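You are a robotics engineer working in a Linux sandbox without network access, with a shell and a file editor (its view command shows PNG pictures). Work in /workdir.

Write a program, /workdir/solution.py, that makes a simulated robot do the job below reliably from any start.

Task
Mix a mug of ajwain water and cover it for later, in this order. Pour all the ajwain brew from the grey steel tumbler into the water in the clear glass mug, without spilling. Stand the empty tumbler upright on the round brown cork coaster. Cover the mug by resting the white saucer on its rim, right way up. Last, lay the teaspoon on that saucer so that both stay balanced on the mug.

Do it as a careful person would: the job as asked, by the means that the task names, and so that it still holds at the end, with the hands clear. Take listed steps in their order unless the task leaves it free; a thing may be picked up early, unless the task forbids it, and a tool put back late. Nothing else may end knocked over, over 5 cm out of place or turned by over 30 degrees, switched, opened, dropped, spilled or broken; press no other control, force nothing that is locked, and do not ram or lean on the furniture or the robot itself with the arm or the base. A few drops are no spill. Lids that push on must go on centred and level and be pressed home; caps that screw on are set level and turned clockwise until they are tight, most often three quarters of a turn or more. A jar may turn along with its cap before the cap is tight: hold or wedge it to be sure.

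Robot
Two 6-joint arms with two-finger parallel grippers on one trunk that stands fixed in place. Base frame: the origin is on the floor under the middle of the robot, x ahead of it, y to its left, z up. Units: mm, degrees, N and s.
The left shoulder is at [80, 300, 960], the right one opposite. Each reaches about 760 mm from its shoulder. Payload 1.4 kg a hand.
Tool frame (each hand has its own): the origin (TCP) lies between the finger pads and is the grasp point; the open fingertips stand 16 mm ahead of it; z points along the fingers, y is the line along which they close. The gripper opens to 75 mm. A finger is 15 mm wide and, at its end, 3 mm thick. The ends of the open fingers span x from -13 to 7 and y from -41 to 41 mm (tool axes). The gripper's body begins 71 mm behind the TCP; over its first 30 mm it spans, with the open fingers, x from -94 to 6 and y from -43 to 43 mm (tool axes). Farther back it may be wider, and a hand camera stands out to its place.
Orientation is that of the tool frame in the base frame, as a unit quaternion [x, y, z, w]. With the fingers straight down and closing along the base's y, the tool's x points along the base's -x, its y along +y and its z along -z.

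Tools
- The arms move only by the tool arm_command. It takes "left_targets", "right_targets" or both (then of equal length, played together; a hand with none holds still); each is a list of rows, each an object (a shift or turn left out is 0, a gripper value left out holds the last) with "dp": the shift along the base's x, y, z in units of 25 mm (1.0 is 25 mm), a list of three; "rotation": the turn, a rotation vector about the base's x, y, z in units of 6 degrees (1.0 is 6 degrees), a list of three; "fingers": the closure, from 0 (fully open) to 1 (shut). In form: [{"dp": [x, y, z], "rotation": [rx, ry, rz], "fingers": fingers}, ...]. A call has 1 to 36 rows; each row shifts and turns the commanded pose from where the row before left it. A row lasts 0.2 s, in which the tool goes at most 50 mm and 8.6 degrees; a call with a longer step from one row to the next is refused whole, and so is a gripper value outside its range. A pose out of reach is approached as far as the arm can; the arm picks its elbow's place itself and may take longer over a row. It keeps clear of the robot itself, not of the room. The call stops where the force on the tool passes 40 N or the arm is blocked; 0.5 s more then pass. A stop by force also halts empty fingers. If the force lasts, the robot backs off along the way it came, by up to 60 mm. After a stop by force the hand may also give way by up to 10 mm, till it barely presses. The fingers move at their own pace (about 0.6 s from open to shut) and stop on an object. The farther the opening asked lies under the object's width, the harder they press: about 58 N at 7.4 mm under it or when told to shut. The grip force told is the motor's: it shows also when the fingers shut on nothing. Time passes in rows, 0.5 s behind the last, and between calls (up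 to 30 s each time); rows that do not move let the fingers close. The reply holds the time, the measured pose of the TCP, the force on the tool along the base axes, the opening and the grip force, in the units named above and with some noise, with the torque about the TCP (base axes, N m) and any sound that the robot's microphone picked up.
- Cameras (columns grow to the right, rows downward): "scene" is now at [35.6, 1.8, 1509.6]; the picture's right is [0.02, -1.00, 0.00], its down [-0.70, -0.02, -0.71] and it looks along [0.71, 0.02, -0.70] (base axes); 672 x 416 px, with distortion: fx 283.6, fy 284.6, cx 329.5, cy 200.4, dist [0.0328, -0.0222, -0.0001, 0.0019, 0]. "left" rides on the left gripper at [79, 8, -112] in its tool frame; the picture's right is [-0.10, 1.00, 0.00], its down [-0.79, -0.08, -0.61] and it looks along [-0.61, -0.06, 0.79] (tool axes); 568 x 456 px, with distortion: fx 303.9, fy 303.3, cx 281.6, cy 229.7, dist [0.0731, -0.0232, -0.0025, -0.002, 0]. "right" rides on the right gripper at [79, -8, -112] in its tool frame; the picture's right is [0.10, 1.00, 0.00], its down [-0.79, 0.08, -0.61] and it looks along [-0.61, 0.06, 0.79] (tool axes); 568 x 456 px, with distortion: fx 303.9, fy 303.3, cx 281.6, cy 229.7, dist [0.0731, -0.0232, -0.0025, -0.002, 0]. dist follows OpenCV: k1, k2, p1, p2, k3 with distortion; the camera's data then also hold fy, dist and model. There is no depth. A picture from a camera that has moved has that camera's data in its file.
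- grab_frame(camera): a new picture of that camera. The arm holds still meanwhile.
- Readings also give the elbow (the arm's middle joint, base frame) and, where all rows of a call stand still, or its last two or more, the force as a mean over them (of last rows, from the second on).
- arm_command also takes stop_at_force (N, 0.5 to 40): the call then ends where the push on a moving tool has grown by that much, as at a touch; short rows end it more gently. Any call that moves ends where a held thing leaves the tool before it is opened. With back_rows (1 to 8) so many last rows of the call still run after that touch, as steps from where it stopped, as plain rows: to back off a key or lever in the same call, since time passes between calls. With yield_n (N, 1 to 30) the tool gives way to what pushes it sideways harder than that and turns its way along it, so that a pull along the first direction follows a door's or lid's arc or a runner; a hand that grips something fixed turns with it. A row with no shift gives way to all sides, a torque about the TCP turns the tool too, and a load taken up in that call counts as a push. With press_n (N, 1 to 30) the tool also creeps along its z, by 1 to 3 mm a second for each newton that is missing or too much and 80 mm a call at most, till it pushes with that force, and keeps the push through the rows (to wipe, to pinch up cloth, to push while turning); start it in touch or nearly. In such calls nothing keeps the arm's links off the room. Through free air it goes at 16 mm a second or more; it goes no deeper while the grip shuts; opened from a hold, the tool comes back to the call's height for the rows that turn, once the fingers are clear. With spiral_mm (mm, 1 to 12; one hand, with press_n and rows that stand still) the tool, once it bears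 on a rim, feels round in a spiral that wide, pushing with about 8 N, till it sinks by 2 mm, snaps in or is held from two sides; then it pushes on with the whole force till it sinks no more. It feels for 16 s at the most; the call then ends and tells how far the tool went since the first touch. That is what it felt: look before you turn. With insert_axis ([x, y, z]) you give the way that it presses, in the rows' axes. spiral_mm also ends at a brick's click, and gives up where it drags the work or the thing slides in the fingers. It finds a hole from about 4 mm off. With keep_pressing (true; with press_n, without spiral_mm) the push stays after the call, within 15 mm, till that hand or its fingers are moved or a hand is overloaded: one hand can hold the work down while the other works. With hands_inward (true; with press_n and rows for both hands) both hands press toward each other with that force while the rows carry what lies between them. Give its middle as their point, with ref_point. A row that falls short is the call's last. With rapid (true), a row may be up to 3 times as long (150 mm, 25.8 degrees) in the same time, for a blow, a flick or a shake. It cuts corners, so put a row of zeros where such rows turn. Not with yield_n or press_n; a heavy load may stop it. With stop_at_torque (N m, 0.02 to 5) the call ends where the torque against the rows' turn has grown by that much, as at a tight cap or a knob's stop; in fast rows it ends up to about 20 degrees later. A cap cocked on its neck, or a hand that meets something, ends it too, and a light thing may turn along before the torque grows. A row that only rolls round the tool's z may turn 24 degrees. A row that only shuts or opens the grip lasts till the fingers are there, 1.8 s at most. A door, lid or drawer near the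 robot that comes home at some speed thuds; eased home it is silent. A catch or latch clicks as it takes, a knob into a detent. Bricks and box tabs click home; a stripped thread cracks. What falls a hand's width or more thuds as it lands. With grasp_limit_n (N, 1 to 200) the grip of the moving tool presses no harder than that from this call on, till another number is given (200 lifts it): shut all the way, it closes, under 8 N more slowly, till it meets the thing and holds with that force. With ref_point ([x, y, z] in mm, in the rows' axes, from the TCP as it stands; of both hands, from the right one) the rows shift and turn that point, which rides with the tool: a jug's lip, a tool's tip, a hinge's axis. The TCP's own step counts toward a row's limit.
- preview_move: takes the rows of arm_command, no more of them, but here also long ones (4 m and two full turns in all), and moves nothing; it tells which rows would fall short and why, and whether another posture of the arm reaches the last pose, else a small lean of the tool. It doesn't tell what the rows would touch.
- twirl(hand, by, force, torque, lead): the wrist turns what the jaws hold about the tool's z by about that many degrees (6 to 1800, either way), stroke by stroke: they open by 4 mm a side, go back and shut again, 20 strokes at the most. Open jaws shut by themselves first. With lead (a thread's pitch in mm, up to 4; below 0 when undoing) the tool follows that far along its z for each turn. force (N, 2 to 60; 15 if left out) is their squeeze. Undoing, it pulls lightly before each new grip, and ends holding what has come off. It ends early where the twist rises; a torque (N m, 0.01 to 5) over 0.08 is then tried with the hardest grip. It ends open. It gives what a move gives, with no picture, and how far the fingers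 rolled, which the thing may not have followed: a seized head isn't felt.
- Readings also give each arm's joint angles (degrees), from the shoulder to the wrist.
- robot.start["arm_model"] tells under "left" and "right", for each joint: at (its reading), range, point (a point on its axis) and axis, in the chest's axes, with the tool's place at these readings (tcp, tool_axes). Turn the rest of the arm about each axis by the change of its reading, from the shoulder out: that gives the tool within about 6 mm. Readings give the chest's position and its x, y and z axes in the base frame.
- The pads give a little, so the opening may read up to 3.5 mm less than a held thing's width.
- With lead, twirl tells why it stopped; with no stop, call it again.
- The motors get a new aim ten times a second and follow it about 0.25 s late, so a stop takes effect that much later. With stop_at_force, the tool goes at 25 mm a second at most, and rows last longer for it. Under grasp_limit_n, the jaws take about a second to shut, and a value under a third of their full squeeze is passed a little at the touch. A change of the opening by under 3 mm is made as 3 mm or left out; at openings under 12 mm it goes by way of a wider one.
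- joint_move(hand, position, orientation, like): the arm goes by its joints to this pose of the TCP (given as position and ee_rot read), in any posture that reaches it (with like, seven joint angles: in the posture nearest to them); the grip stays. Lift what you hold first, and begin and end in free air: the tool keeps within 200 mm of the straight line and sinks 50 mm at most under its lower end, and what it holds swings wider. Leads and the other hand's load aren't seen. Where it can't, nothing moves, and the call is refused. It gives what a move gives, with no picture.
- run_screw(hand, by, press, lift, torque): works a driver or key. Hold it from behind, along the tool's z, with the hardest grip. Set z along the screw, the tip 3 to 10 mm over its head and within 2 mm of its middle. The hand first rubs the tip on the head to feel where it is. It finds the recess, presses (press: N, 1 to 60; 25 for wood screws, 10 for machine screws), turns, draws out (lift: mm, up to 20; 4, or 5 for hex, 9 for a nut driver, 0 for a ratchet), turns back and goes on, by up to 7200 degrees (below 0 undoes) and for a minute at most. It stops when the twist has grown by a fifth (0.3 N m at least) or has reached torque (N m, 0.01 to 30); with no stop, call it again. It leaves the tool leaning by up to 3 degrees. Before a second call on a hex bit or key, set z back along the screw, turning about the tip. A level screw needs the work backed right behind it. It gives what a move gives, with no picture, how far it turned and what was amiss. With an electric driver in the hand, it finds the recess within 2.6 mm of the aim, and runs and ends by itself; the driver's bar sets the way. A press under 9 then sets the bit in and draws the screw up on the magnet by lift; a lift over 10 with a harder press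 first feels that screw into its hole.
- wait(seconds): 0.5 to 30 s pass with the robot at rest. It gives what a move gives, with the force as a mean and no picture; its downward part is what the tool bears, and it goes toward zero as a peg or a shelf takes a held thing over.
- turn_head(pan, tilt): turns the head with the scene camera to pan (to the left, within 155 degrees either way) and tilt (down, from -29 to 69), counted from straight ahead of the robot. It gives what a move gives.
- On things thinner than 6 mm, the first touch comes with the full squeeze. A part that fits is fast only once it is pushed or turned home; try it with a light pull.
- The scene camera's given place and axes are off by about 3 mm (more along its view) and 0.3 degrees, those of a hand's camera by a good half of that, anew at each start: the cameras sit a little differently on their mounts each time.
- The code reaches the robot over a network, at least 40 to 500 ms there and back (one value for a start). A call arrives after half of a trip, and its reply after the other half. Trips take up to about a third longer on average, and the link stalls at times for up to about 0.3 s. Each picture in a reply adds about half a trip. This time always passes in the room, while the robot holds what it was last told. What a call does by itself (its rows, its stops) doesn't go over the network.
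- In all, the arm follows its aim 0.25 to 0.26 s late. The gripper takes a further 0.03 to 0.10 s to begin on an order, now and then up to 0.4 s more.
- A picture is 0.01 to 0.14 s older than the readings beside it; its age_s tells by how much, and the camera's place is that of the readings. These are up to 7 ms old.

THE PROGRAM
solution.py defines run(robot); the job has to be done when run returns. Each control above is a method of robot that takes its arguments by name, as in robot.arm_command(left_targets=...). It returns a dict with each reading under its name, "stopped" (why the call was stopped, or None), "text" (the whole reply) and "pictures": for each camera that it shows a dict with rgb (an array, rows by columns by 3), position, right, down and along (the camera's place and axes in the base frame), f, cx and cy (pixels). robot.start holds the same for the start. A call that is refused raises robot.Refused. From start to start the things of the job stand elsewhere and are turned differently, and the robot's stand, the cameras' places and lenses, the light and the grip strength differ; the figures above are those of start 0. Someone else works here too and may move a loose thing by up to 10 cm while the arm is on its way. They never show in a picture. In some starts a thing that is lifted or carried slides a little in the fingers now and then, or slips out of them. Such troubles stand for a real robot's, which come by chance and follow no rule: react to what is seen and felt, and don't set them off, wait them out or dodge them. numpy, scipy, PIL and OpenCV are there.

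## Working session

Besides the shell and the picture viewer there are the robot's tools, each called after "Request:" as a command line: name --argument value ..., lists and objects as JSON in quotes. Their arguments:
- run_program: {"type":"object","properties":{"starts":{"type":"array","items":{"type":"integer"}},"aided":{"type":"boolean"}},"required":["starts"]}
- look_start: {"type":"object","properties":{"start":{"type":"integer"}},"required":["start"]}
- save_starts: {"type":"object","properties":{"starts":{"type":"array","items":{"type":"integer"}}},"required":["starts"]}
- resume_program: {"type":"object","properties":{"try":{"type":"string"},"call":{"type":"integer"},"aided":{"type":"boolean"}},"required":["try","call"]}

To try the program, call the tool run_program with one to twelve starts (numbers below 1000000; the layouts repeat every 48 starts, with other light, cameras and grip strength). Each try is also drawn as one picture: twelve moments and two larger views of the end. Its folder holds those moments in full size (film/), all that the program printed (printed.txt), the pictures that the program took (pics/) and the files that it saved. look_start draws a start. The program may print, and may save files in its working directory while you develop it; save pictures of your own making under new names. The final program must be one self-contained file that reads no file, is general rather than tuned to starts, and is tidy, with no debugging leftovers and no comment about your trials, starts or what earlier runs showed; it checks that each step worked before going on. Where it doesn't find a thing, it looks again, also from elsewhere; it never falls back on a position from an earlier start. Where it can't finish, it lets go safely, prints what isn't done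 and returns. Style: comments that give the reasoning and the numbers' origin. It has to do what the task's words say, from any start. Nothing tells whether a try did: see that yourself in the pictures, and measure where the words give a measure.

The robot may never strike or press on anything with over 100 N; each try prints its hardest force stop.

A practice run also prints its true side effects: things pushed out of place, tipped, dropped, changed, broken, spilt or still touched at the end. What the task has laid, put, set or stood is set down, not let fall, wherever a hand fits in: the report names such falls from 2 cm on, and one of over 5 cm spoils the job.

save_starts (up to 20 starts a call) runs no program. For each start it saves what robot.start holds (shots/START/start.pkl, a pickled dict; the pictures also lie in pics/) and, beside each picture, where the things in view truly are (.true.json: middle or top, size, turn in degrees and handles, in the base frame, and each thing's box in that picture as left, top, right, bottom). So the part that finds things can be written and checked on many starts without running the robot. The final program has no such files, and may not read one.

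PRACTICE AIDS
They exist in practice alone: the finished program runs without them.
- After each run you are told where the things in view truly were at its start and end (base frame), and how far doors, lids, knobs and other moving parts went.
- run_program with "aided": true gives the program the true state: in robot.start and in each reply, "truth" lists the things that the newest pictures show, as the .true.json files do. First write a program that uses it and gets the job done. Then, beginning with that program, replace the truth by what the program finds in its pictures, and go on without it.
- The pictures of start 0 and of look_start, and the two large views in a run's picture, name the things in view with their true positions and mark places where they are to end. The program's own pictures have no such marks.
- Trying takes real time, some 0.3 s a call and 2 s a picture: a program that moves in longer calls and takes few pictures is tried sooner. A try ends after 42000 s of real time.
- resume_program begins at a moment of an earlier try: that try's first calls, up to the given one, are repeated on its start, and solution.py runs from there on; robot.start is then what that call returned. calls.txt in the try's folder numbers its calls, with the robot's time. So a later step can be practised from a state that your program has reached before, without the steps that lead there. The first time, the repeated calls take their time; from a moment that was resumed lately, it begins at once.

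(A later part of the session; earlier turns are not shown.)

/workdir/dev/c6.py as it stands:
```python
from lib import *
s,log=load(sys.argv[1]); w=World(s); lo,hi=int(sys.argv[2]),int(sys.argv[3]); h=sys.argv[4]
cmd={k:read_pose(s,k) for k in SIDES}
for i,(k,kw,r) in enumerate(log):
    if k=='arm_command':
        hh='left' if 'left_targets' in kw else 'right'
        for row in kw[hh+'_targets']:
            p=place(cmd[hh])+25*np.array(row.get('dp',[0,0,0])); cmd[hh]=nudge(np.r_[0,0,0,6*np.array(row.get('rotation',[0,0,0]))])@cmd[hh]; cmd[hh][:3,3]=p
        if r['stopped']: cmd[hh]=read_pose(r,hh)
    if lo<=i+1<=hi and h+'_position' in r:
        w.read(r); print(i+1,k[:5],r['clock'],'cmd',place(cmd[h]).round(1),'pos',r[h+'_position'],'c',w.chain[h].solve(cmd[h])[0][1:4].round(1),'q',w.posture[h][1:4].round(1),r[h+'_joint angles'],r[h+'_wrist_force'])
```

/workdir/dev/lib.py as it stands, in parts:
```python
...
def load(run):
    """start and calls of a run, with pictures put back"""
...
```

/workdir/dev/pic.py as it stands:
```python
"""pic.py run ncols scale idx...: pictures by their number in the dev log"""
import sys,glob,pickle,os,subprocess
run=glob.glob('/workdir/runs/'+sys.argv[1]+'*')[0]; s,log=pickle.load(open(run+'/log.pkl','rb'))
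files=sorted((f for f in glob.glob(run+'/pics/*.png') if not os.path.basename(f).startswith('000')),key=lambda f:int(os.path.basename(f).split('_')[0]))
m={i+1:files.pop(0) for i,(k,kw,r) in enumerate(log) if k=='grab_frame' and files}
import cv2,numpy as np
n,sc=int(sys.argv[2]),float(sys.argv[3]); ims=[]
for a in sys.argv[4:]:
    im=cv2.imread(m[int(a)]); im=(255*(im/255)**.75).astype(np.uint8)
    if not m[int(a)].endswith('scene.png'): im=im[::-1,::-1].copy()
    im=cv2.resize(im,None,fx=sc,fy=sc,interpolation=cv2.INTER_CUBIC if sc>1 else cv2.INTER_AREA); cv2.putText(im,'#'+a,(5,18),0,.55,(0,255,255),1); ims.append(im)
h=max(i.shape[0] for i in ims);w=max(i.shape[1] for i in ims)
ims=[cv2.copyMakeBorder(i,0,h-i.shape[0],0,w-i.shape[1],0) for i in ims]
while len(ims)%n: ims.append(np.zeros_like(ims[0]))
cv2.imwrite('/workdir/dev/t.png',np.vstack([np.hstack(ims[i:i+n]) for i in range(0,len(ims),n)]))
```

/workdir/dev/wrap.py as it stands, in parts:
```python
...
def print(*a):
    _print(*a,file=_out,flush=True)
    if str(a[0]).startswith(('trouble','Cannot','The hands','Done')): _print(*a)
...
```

View /workdir/runs/014_start3/film.png

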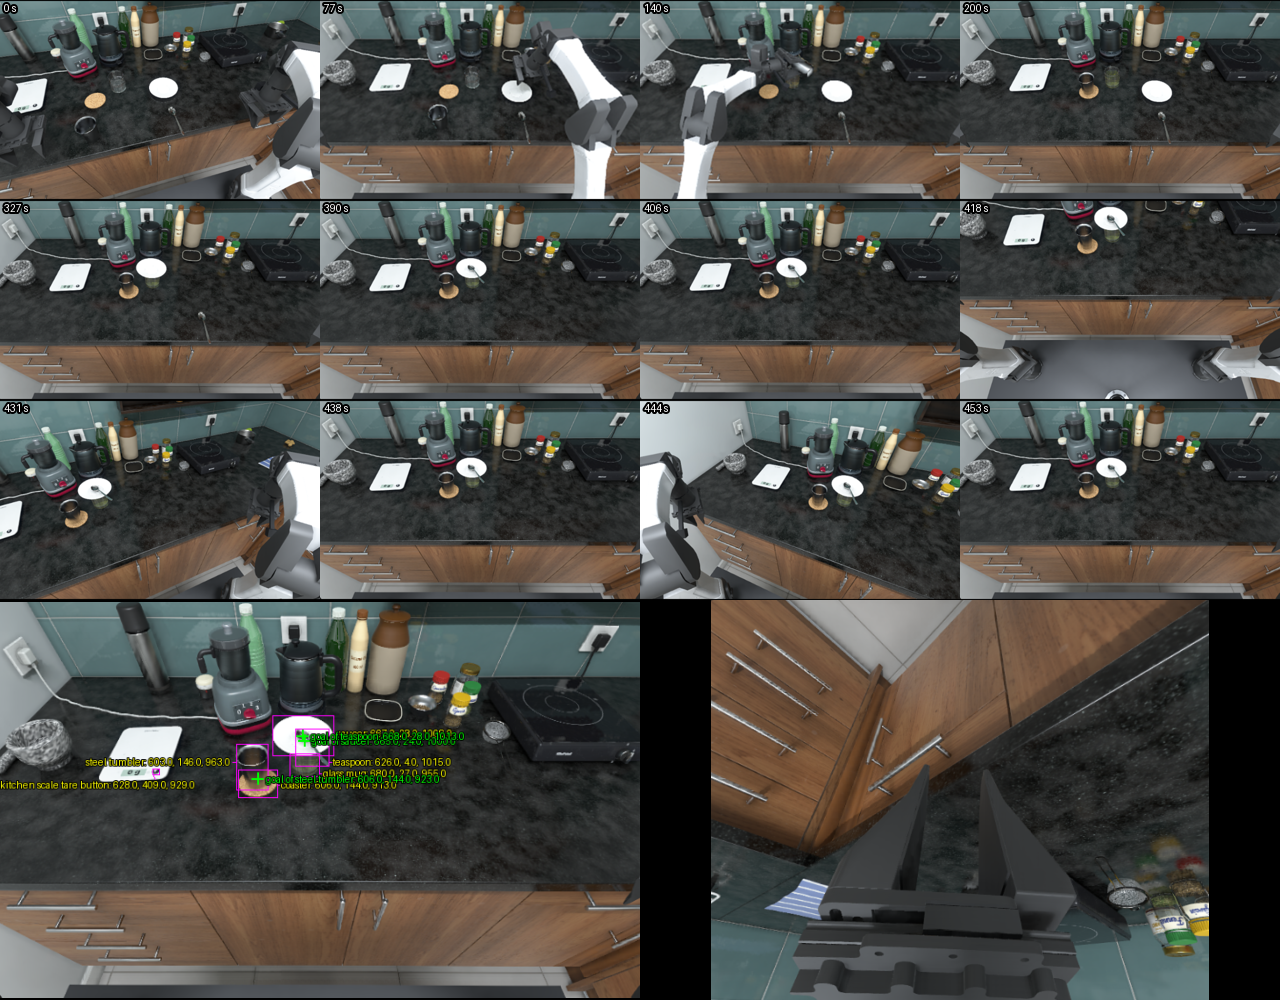

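```bash
cd /workdir; sed -n '/PICK tumbler/,/trouble/p' runs/014_start25/dev.txt | head -24 | cut -c1-175; for s in 22 33; do sed -n '/PICK teaspoon/,$p' runs/014_start$s/dev.txt | grep -v "scene" | cut -c1-175; done; cd dev; python - <<'E'
from lib import *
for r in ('014_start25','014_start22'):
    s,log=load(r); print([(i+1,kw['camera']) for i,(k,kw,_) in enumerate(log) if k=='grab_frame' and 44<i<75])
E
```

```text
PICK tumbler right 1
     #34 scene coa+ tum+
     #35 right coa+ tum+ mug+0.69/1
     #37 scene sau+ coa+ tum+ mug+
     #38 right coa+0.72/4 tum+
 111 #41 line    r err [ 2.3  1.3  2.   0.5 -0.5  0.2] w 75.1 | est [459.  -35.6 956.5] 0 | true [463 -36 957] tilt 0 yaw -70.0
 115 #45 settle  r err [-0.4 -0.1 -0.3 -0.1 -0.  -0.1] w 75.1 | est [459.  -35.6 956.5] 0 | true [463 -36 957] tilt 0 yaw -70.0
 117 #47 jaws0   r  w 64.4 | est [459.  -35.6 956.5] 0 | true [463 -35 957] tilt 1 yaw -70.0
 120 #49 line    r err [ 0.5  0.9  0.8  0.2 -0.1  0.1] w 64.4 | est [459.9 -34.2 988.6] 0 | true [463 -34 987] tilt 1 yaw -70.0
     #50 right coa+ tum+ d[-0.1  0.5 -0.4 -0.1  0.3 -0.5]
fetch tumbler 10.623192906165867 12.581061632661925 False
     #52 right coa+ tum+ mug+ d[ 0.  -0.1 -0.2  0.1  0.4 -0.3]
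     #53 scene sau+ coa+ mug+
     #54 right coa+ tum+ mug+ d[-0.2 -0.  -0.3  0.1  0.6 -0.1]
     #57 right coa+ tum+ mug+ d[ 0.2  0.6 -0.7 -0.3  0.4  0.1]
     #59 right coa+ tum+ d[ 0.5 -0.5  0.9  0.3 -1.1 -0.4]
     #61 right tum+ d[-0.  -0.1 -2.9  0.  -0.1  0.1]
     #63 right coa-0.00/0 tum+ d[-0.1 -0.1  2.2 -0.1  1.8  0.6]
     #68 right coa+ tum+0.71/2 mug+ d[-1.6  0.9  1.3 -0.7 -1.3  0.8]
tint 106.64026012607577 -0.059486866
trouble: the brew has not gone into the mug
PICK teaspoon left 0
     #133 left  sau+ mug+ tea+
     #136 left  sau-0.45/9  find-tea?
 299 #140 line    l err [ 0.9 -0.3  1.4 -0.4 -0.3  0. ] w 29.6 | est [ 560.2 -118.   917. ] 0 yaw -75 | true [ 555 -112  918] tilt 0 yaw -82.0
 302 #143 settle  l err [ 0.9 -1.6  0.4 -0.1 -0.4  0.2] w 29.6 | est [ 560.2 -118.   917. ] 0 yaw -75 | true [ 555 -112  918] tilt 0 yaw -82.0
 303 #145 line    l err [ 0.9  0.4  3.  -0.3 -0.8 -0. ] w 29.6 | est [ 560.2 -118.   917. ] 0 yaw -75 | true [ 555 -112  918] tilt 0 yaw -82.0
 305 #147 jaws0   l  w 7.5 | est [ 560.2 -118.   917. ] 0 yaw -75 | true [ 551 -112  918] tilt 10 yaw -77.0
 308 #149 line    l err [ 0.1  1.4  2.7  0.  -0.3  0.1] w 7.3 | est [ 557.6 -116.   949.3] 0 yaw -75 | true [ 551 -112  950] tilt 11 yaw -77.0
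     #150 left  
fetch teaspoon 63.63612596446607 56.84073548047323 False
     #152 left  sau+ mug+
     #154 left  sau+ mug+
SET teaspoon [ 697.7  -31.1 1012.2] lean 8 pitch 31
 318 #156 line    l err [-0.3  0.5  0.9  0.1 -0.2  0.2] w 7.3 | est [ 696.7  -30.  1028.2] 8 yaw -27 | true [ 686  -29 1029] tilt 14 yaw -29.0
 318 #157 settle  l err [-0.3  0.5  0.9  0.1 -0.2  0.2] w 7.3 | est [ 696.7  -30.  1028.2] 8 yaw -27 | true [ 686  -29 1029] tilt 14 yaw -29.0
 321 #159 line    l err [ 1.5  0.1 -1.2 -0.  -0.   0.1] w 7.3 | est [ 698.4  -30.5 1016. ] 8 yaw -27 | true [ 688  -29 1016] tilt 15 yaw -29.0
 323 #162 jaws30  l  w 30.2 | est [ 697.7  -31.1 1019.2] 0 yaw -27 | true [ 686  -29 1014] tilt 9 yaw -30.0
 327 #164 line    l err [0.7 0.1 0.2 0.  0.1 0. ] w 30.2 | est [ 697.7  -31.1 1019.2] 0 yaw -27 | true [ 686  -29 1014] tilt 9 yaw -30.0
dark 0.075
dark 0.075
Done.
PICK teaspoon right 6
     #134 right sau+ coa+ tum+ tea+
     #137 right mug+ tea+
 312 #140 line    r err [-0.6 -0.3 -1.5 -0.2 -0.3  0.2] w 30.0 | est [ 439.8 -138.7  917. ] 0 yaw 84 | true [ 447 -145  918] tilt 0 yaw 84.0
 312 #141 settle  r err [-0.6 -0.3 -1.5 -0.2 -0.3  0.2] w 30.0 | est [ 439.8 -138.7  917. ] 0 yaw 84 | true [ 447 -145  918] tilt 0 yaw 84.0
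 314 #143 line    r err [-0.2 -0.3  1.3 -0.   0.  -0.3] w 30.1 | est [ 439.8 -138.7  917. ] 0 yaw 84 | true [ 447 -145  918] tilt 0 yaw 84.0
 316 #145 jaws0   r  w 6.2 | est [ 439.8 -138.7  917. ] 0 yaw 84 | true [ 447 -145  918] tilt 0 yaw 84.0
 319 #147 line    r err [-0.9 -0.5 -1.2  0.1  0.4 -0.1] w 6.2 | est [ 440.9 -138.8  944.3] 1 yaw 84 | true [ 446 -145  946] tilt 0 yaw 84.0
     #148 right sau-0.27/0 coa+ tum+0.68/3 mug-0.64/5
fetch teaspoon 61.132693846830335 46.717785020423584 False
     #150 right sau+ coa+0.77/15 tum-0.53/3
     #152 right sau+ coa+ tum-0.56/5
SET teaspoon [ 658.4   24.3 1012.9] lean 8 pitch 31
 332 #154 line    r err [-1.4 -0.7 -0.5 -0.1  0.3 -0. ] w 6.2 | est [ 656.    23.1 1027.2] 8 yaw 28 | true [ 657   21 1029] tilt 7 yaw 28.0
 332 #155 settle  r err [-1.4 -0.7 -0.5 -0.1  0.3 -0. ] w 6.2 | est [ 656.    23.1 1027.2] 8 yaw 28 | true [ 657   21 1029] tilt 7 yaw 28.0
 335 #157 line    r err [-0.2 -0.5  0.  -0.   0.1 -0.1] w 6.2 | est [ 657.3   23.3 1017.8] 8 yaw 28 | true [ 658   22 1019] tilt 8 yaw 28.0
 338 #160 jaws30  r  w 30.2 | est [ 658.4   24.3 1019.9] 0 yaw 28 | true [ 658   22 1014] tilt 3 yaw 28.0
 342 #162 line    r err [ 0.8  0.3 -2.8 -0.1  0.   0.1] w 30.2 | est [ 658.4   24.3 1019.9] 0 yaw 28 | true [ 658   22 1014] tilt 3 yaw 28.0
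dark 0.085
dark 0.085
Done.
[(47, 'right'), (49, 'right'), (50, 'right'), (52, 'right'), (53, 'scene'), (54, 'right'), (55, 'right'), (57, 'right'), (59, 'right'), (61, 'right'), (63, 'right'), (68, 'right'), (69, 'right'), (71, 'right'), (72, 'scene'), (73, 'right'), (75, 'right')]
[(46, 'right'), (49, 'right'), (50, 'right'), (52, 'right'), (54, 'right'), (55, 'right'), (57, 'right'), (58, 'scene'), (59, 'right'), (60, 'right'), (62, 'right'), (64, 'right'), (66, 'right'), (68, 'right'), (73, 'right'), (74, 'right')]
```

```bash
cd /workdir/dev; python replay.py 3 014_start25:55,69 014_start22:60,74,136,133; python pic.py 014_start25 3 1 55 69 63; cp t.png /tmp/1.png; python pic.py 014_start22 3 1 60 74 136;  python -c "
import cv2,numpy as np
cv2.imwrite('t.png',np.vstack([cv2.imread(f) for f in ('/tmp/1.png','t.png')]))"
```

```text
(no output)
```

View /workdir/dev/t.png

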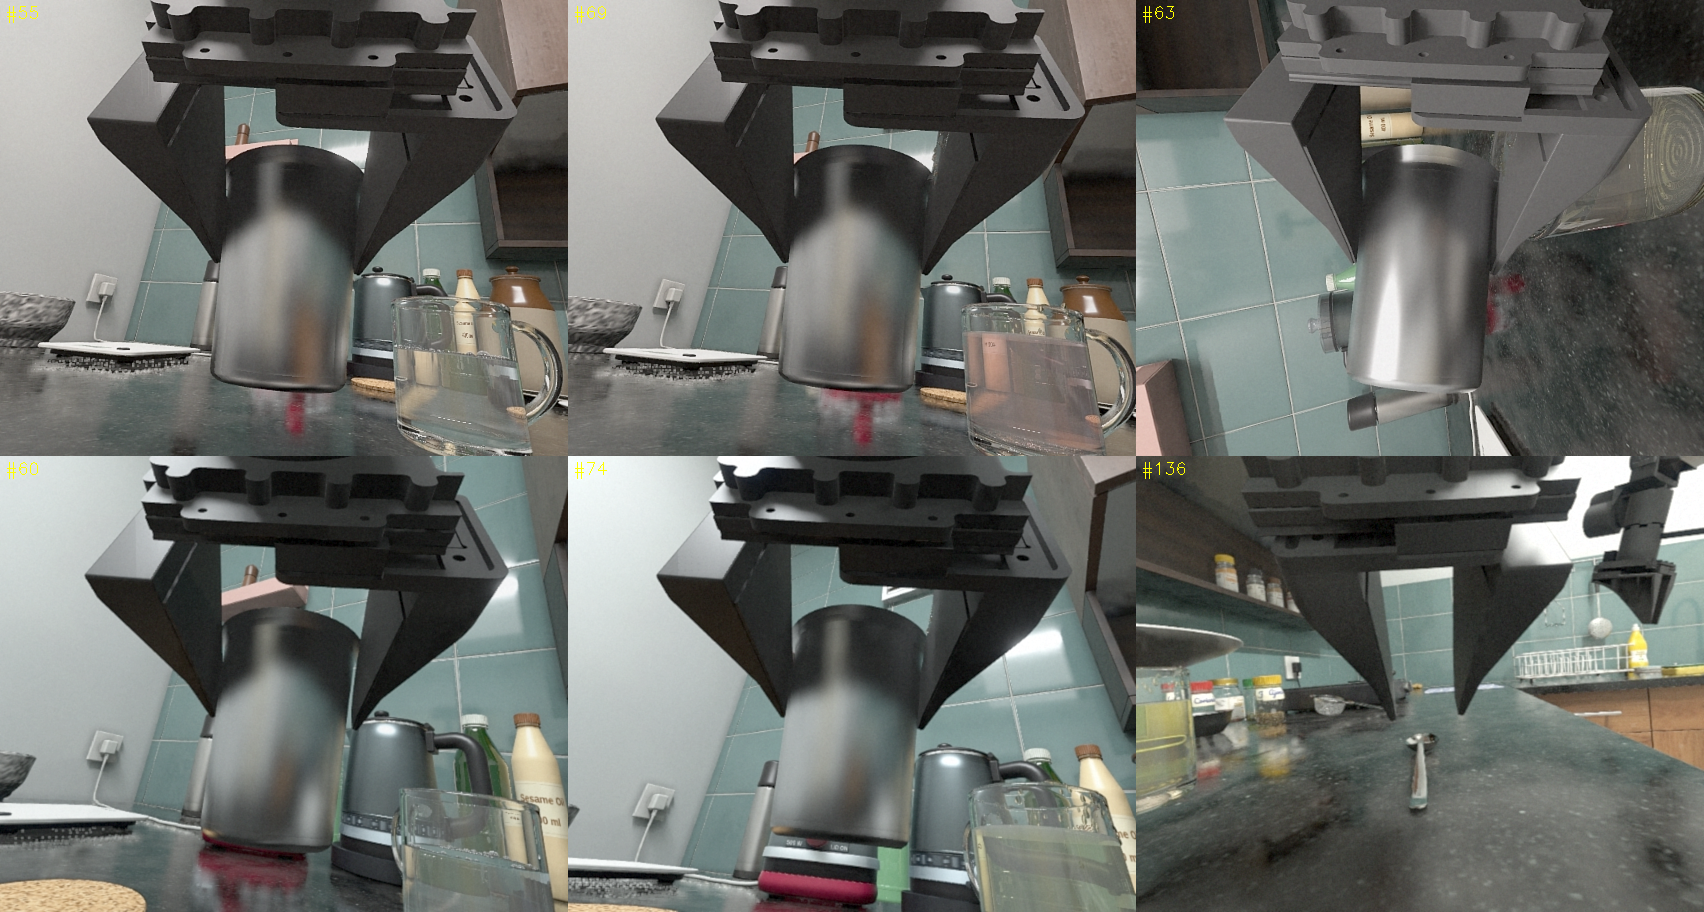

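```bash
cd /workdir; grep -v "^     #" runs/014_start14/dev.txt | cut -c1-160 | grep -vE "settle|jaws(22|30|75)"; grep -E "find-[a-z]+[=!]|MOVED" runs/014_*/dev.txt | grep -v "#[3-6] " | cut -c1-170
```

```text
fetch tumbler 73.50132940335911 13.501329403359115 False
PICK tumbler right 0
 120 #45 line    r err [ 0.7 -0.   0.7 -0.1  0.2 -0.1] w 75.0 | est [489.9 153.7 956.4] 0 | true [495 154 957] tilt 0 yaw 86.0
 122 #48 jaws0   r  w 64.2 | est [489.9 153.7 956.4] 0 | true [497 157 959] tilt 5 yaw 85.0
 124 #50 line    r err [ 1.7  0.5 -1.   0.1 -0.1 -0.1] w 64.1 | est [491.1 155.1 984.8] 0 | true [498 158 986] tilt 5 yaw 85.0
fetch tumbler 10.975511411711526 13.423136140910167 False
tint 106.15209795539825 0.2800157
fetch tumbler 86.06218878278112 10.76738029490763 False
SET tumbler [733.7  39.1 915.8] lean 0 pitch 18
 190 #76 line    r err [-6.9 -4.8  3.   0.2 -0.3  0.1] w 63.4 | est [726.9  34.4 973.4] 0 | true [726  31 973] tilt 2 yaw 52.0
 200 #85 line    r err [-3.4 -2.6  8.1  0.9 -1.4  0.2] w 63.2 | est [730.5  36.7 968.9] 2 | true [731  33 968] tilt 1 yaw 52.0
 206 #90 line    r err [ 0.7  0.2 -2.6 -0.2 -0.1  0.2] w 75.0 | est [733.7  39.1 962.3] 0 | true [729  33 963] tilt 0 yaw 52.0
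fetch saucer 8.55077652034391 0.6681768630429773 False
PICK saucer right 0
 244 #105 line    r err [ 3.3 -0.5  3.   0.1 -0.9  0.1] w 21.4 | est [ 631.9 -282.9  920.4] 0 | true [ 633 -284  920] tilt 0 yaw -90.0
 248 #110 jaws0   r  w 1.2 | est [ 631.9 -282.9  920.4] 0 | true [ 634 -284  922] tilt 3 yaw -89.0
 251 #112 line    r err [ 1.1 -1.5 -3.2 -0.9  0.5 -0.4] w 1.1 | est [ 634.3 -283.1  951.5] 1 | true [ 635 -286  943] tilt 6 yaw -90.0
fetch saucer 1.2395242294382656 0.6694074544286139 False
SET saucer [ 682.4 -112.9  998.8] lean 0 pitch 22
 261 #119 line    r err [ 0.3  0.2 -0.1  0.2  0.5 -0. ] w 1.1 | est [ 682.6 -112.7 1016.2] 1 | true [ 683 -113 1015] tilt 1 yaw -114.0
 269 #126 line    r err [ 0.5 -0.6  1.2  0.2 -0.7 -0.1] w 1.1 | est [ 683.1 -113.6 1009. ] 1 | true [ 684 -114 1009] tilt 1 yaw -114.0
 275 #131 line    r err [-0.8  0.2 -2.6 -0.   0.5  0.1] w 22.1 | est [ 682.4 -112.9 1008.8] 0 | true [ 684 -114 1008] tilt 1 yaw -114.0
fetch teaspoon 18.385454034514122 16.781269046512836 False
PICK teaspoon right 15
fetch teaspoon 17.841391626956014 16.7971043098369 False
PICK teaspoon right 15
fetch teaspoon 18.66508907822659 17.198212761084754 False
PICK teaspoon right 15
fetch teaspoon 18.214721388763458 17.143826100168127 False
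PICK teaspoon right 15
fetch teaspoon 18.88981745700526 17.38846153345274 False
PICK teaspoon right 15
 337 #168 line    r err [ 0.4 -0.3  0.5  0.2 -0.4 -0.4] w 30.1 | est [ 484.5 -317.7  917. ] 0 yaw -128 | true [ 487 -316  918] tilt 0 yaw -128.0
 341 #173 line    r err [0.9 0.1 2.7 0.1 0.2 0.1] w 30.1 | est [ 484.5 -317.7  917. ] 0 yaw -128 | true [ 487 -316  918] tilt 0 yaw -128.0
 344 #175 jaws0   r  w 5.1 | est [ 484.5 -317.7  917. ] 0 yaw -128 | true [ 487 -316  918] tilt 3 yaw -127.0
 346 #177 line    r err [ 1.4 -0.4  1.5 -0.1  0.  -0.1] w 5.1 | est [ 486.5 -316.9  948.1] 1 yaw -127 | true [ 489 -317  948] tilt 3 yaw -127.0
fetch teaspoon 15.189126998167133 17.389126998166596 False
SET teaspoon [ 689.8 -109.8 1018.9] lean 8 pitch 31
 359 #184 line    r err [ 4.6  2.   6.7  0.5 -1.3 -0.1] w 5.1 | est [ 693.6 -108.1 1040.6] 9 yaw -163 | true [ 697 -111 1040] tilt 16 yaw -163.0
 368 #192 line    r err [ 3.8  0.4  1.4 -0.  -0.7 -0.2] w 5.1 | est [ 692.7 -109.7 1025.3] 9 yaw -163 | true [ 696 -112 1025] tilt 9 yaw -164.0
 374 #197 line    r err [ 1.8  0.5  1.6  0.1 -0.  -0.1] w 30.1 | est [ 689.8 -109.8 1025.9] 0 yaw -163 | true [ 694 -112 1022] tilt 5 yaw -163.0
dark 0.023
dark 0.023
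Done.
runs/014_start1/dev.txt:     #8 scene  find-sau!  find-coa!  find-tum!  find-mug!  find-tea!
runs/014_start14/dev.txt:     #8 scene  find-sau!  find-coa!  find-tum!  find-mug!  find-tea!
runs/014_start22/dev.txt:     #8 scene  find-sau!  find-coa!  find-tum?  find-mug!  find-tea!
runs/014_start22/dev.txt:     #12 scene sau+ coa+ mug+ tea+  find-tum!
runs/014_start22/dev.txt:     #167 scene sau+ coa+ tum+ mug+ MOVED saucer [ 2. -1.  0.]
runs/014_start25/dev.txt:     #8 scene  find-sau!  find-coa!  find-tum!  find-mug!  find-tea!
runs/014_start3/dev.txt:     #107 scene sau-0.07/1 find-sau=[-46.5  -4.3] coa+ tum+ mug+ tea+
runs/014_start33/dev.txt:     #90 scene sau-0.05/0 find-sau=[39.6 61.3] coa+ tum+ mug+ MOVED saucer [40. 62.  0.]
runs/014_start33/dev.txt:     #136 scene sau+ coa+ tum+ mug+  find-tea=[-0.5 -1.8]
runs/014_start33/dev.txt:     #165 scene sau+ coa+ tum+ mug+ MOVED saucer [3. 2. 0.]
```

```bash
cd /workdir; sed -n '/^SET tumbler/,/jaws75/p' runs/014_start14/dev.txt | cut -c1-160; sed -n '/PICK teaspoon/,/#168/p' runs/014_start14/dev.txt | grep "^     #" | cut -c1-160; cd dev; python c6.py 014_start14 70 88 right; python c6.py 014_start14 180 196 right;  python replay.py 3 014_start14:137,138,140,141,146,147
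```

```text
SET tumbler [733.7  39.1 915.8] lean 0 pitch 18
 190 #76 line    r err [-6.9 -4.8  3.   0.2 -0.3  0.1] w 63.4 | est [726.9  34.4 973.4] 0 | true [726  31 973] tilt 2 yaw 52.0
 198 #83 settle  r err [-8.7 -5.6 -5.3 -0.2  0.4  0. ] w 63.2 | est [725.   33.5 964.9] 0 | true [726  30 963] tilt 1 yaw 52.0
 200 #85 line    r err [-3.4 -2.6  8.1  0.9 -1.4  0.2] w 63.2 | est [730.5  36.7 968.9] 2 | true [731  33 968] tilt 1 yaw 52.0
 203 #88 jaws75  r  w 75.0 | est [733.7  39.1 962.3] 0 | true [729  33 963] tilt 0 yaw 52.0
     #137 scene sau+ coa+ tum+ mug+0.69/0 tea+
     #138 right sau+ coa+ tum+0.72/3 mug+ tea+
     #140 scene sau+ coa+ tum+ mug+0.73/0  find-tea?
     #141 right tea+
     #145 scene sau+ coa+ tum+ mug+0.69/0 tea+
     #146 right sau+ coa+ tum+ mug+ tea+
     #149 scene sau+ coa+ tum+ mug+0.71/0 tea+
     #150 right sau+ coa+ tum+0.70/4 mug+ tea+
     #152 scene sau+ tum+ mug+0.71/0  find-tea?
     #153 right tea+
     #157 scene sau+ tum+ mug+0.71/0 tea+
     #158 right sau+ coa+ tum+ mug+ tea+
     #161 scene sau+ tum+ mug+0.71/0 tea+
     #162 right sau+ coa+ tum+ mug+ tea+
     #164 scene sau+ coa+ tum+ mug+0.73/0  find-tea?
     #165 right tea+
71 arm_c 185.3 cmd [ 663.8   19.  1008.1] pos [661.4, 18.2, 1005.0] c [-43.5  52.8   3. ] q [-43.8  53.4   3.4] [31.2, 46.3, 0.0, 67.1, -10.4, 105.6, 7.9] [-7.9, -3.4, -1.7]
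75 arm_c 190.0 cmd [715.7  27.4 994.8] pos [713.6, 28.2, 994.3] c [-22.7  15.   21.9] q [-22.6  14.3  23.3] [29.5, 67.3, 0.0, 28.4, 9.2, 104.6, 7.2] [-12.8, -6.5, -2.7]
77 arm_c 191.7 cmd [ 714.4   28.  1003.2] pos [713.5, 28.6, 986.4] c [-24.1  16.7  20.6] q [-22.8  16.3  21.8] [29.6, 67.3, 0.0, 29.9, 8.1, 104.7, 7.2] [8.8, 5.9, 0.4]
78 arm_c 193.0 cmd [ 712.8   28.4 1009.3] pos [711.3, 28.8, 987.9] c [-24.2  15.6  21.9] q [-23.3  16.7  22.3] [29.7, 66.7, 0.0, 30.4, 8.6, 104.9, 7.2] [-3.1, -1.9, -2.5]
79 arm_c 194.2 cmd [715.3  27.5 996.9] pos [711.8, 27.3, 989.2] c [-22.8  14.9  21.9] q [-23.2  16.1  22.8] [29.6, 66.8, 0.0, 29.9, 9.0, 105.0, 7.3] [-12.1, -6.8, -2.6]
80 arm_c 195.5 cmd [717.1  29.8 999.4] pos [714.2, 28.6, 994.3] c [-22.5  14.9  20.6] q [-22.6  14.7  22.5] [29.6, 67.4, 0.0, 28.5, 8.7, 105.0, 7.3] [-7.1, -4.1, -0.2]
81 arm_c 196.9 cmd [ 714.8   29.2 1004.4] pos [714.5, 29.8, 987.6] c [-24.   16.5  20.4] q [-22.4  15.6  21.5] [29.6, 67.6, 0.0, 29.4, 7.7, 104.7, 7.1] [7.3, 3.5, -0.6]
82 arm_c 198.2 cmd [ 712.1   26.9 1002.8] pos [711.9, 27.5, 985.9] c [-24.5  16.9  21.9] q [-23.3  17.   22.1] [29.6, 66.7, 0.0, 30.7, 8.3, 104.7, 7.3] [7.1, 4.2, 0.2]
84 arm_c 200.3 cmd [718.7  31.7 990.9] pos [716.9, 30.3, 989.6] c [-21.6  15.   19.5] q [-22.3  16.   19.9] [29.5, 67.8, 0.0, 29.5, 6.3, 104.7, 7.3] [-8.4, -6.0, -1.0]
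86 arm_c 201.8 cmd [716.9  30.8 979.3] pos [716.8, 30.4, 989.1] c [-21.2  15.3  20.6] q [-22.2  15.7  20.2] [29.6, 67.8, 0.0, 29.6, 6.2, 104.6, 7.3] [-0.7, -1.0, 1.6]
87 arm_c 203.0 cmd [716.9  30.8 979.3] pos [716.2, 31.0, 988.7] c [-21.2  15.3  20.6] q [-22.3  15.9  20.2] [29.6, 67.7, 0.0, 29.8, 6.3, 104.7, 7.3] [-7.9, -4.7, -0.1]
183 arm_c 359.0 cmd [ 691.6 -112.  1055.2] pos [692.1, -110.9, 1060.3] c [-38.9  20.7  45.3] q [-38.4  19.1  46. ] [16.3, 51.5, 0.0, 33.1, 32.1, 89.5, 2.6] [-8.5, -2.1, -3.3]
185 arm_c 360.7 cmd [ 686.3 -114.6 1051.9] pos [689.9, -113.0, 1046.6] c [-40.3  23.1  45.5] q [-38.6  21.1  46. ] [16.2, 51.3, 0.0, 35.2, 32.0, 89.4, 2.6] [8.5, 2.8, 2.2]
186 arm_c 362.1 cmd [ 683.4 -113.5 1058.2] pos [687.9, -112.8, 1047.1] c [-41.2  23.6  45.6] q [-39.2  22.   45.9] [16.2, 50.9, 0.0, 35.6, 32.3, 89.2, 2.5] [3.1, 1.2, -0.7]
187 arm_c 363.6 cmd [ 683.7 -113.2 1073.2] pos [685.6, -111.9, 1061.9] c [-41.5  21.8  46.1] q [-39.7  20.2  47.2] [16.3, 50.2, 0.0, 34.1, 33.3, 89.1, 2.5] [8.4, 1.1, 2.2]
188 arm_c 365.0 cmd [ 687.4 -115.2 1057.3] pos [687.6, -113.4, 1055.9] c [-40.6  23.1  45. ] q [-39.9  22.1  45.6] [16.2, 50.2, 0.0, 35.6, 32.0, 89.1, 2.5] [1.4, 0.8, -0.4]
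189 arm_c 366.3 cmd [ 688.7 -113.1 1051.2] pos [688.4, -112.7, 1055.0] c [-38.9  20.7  46.5] q [-38.8  19.8  47. ] [16.4, 51.2, 0.0, 33.7, 33.2, 89.6, 2.3] [-9.1, -3.2, -2.9]
191 arm_c 368.6 cmd [ 687.6 -113.5 1048.4] pos [691.4, -112.4, 1044.9] c [-41.7  27.5  41.6] q [-40.2  25.4  42.2] [16.3, 49.9, 0.0, 39.1, 28.5, 89.6, 2.4] [8.0, 3.3, 3.7]
193 arm_c 370.1 cmd [ 687.1 -113.7 1046.1] pos [688.9, -113.2, 1044.3] c [-41.6  27.5  41.8] q [-40.8  26.4  42.2] [16.2, 49.0, 0.0, 40.5, 28.2, 89.4, 2.4] [-5.0, -1.2, -2.0]
194 arm_c 371.3 cmd [ 687.1 -113.7 1046.1] pos [688.4, -113.2, 1045.3] c [-41.6  27.5  41.8] q [-40.9  26.3  42.4] [16.3, 49.0, 0.0, 40.2, 28.6, 89.4, 2.4] [-2.5, -1.1, -1.6]
196 arm_c 374.6 cmd [ 664.8 -120.  1098. ] pos [669.2, -118.8, 1088.5] c [-45.7  23.   49.7] q [-43.7  21.1  50.5] [16.2, 46.1, 0.0, 35.3, 36.4, 89.4, 2.4] [1.6, 0.6, -1.1]
```

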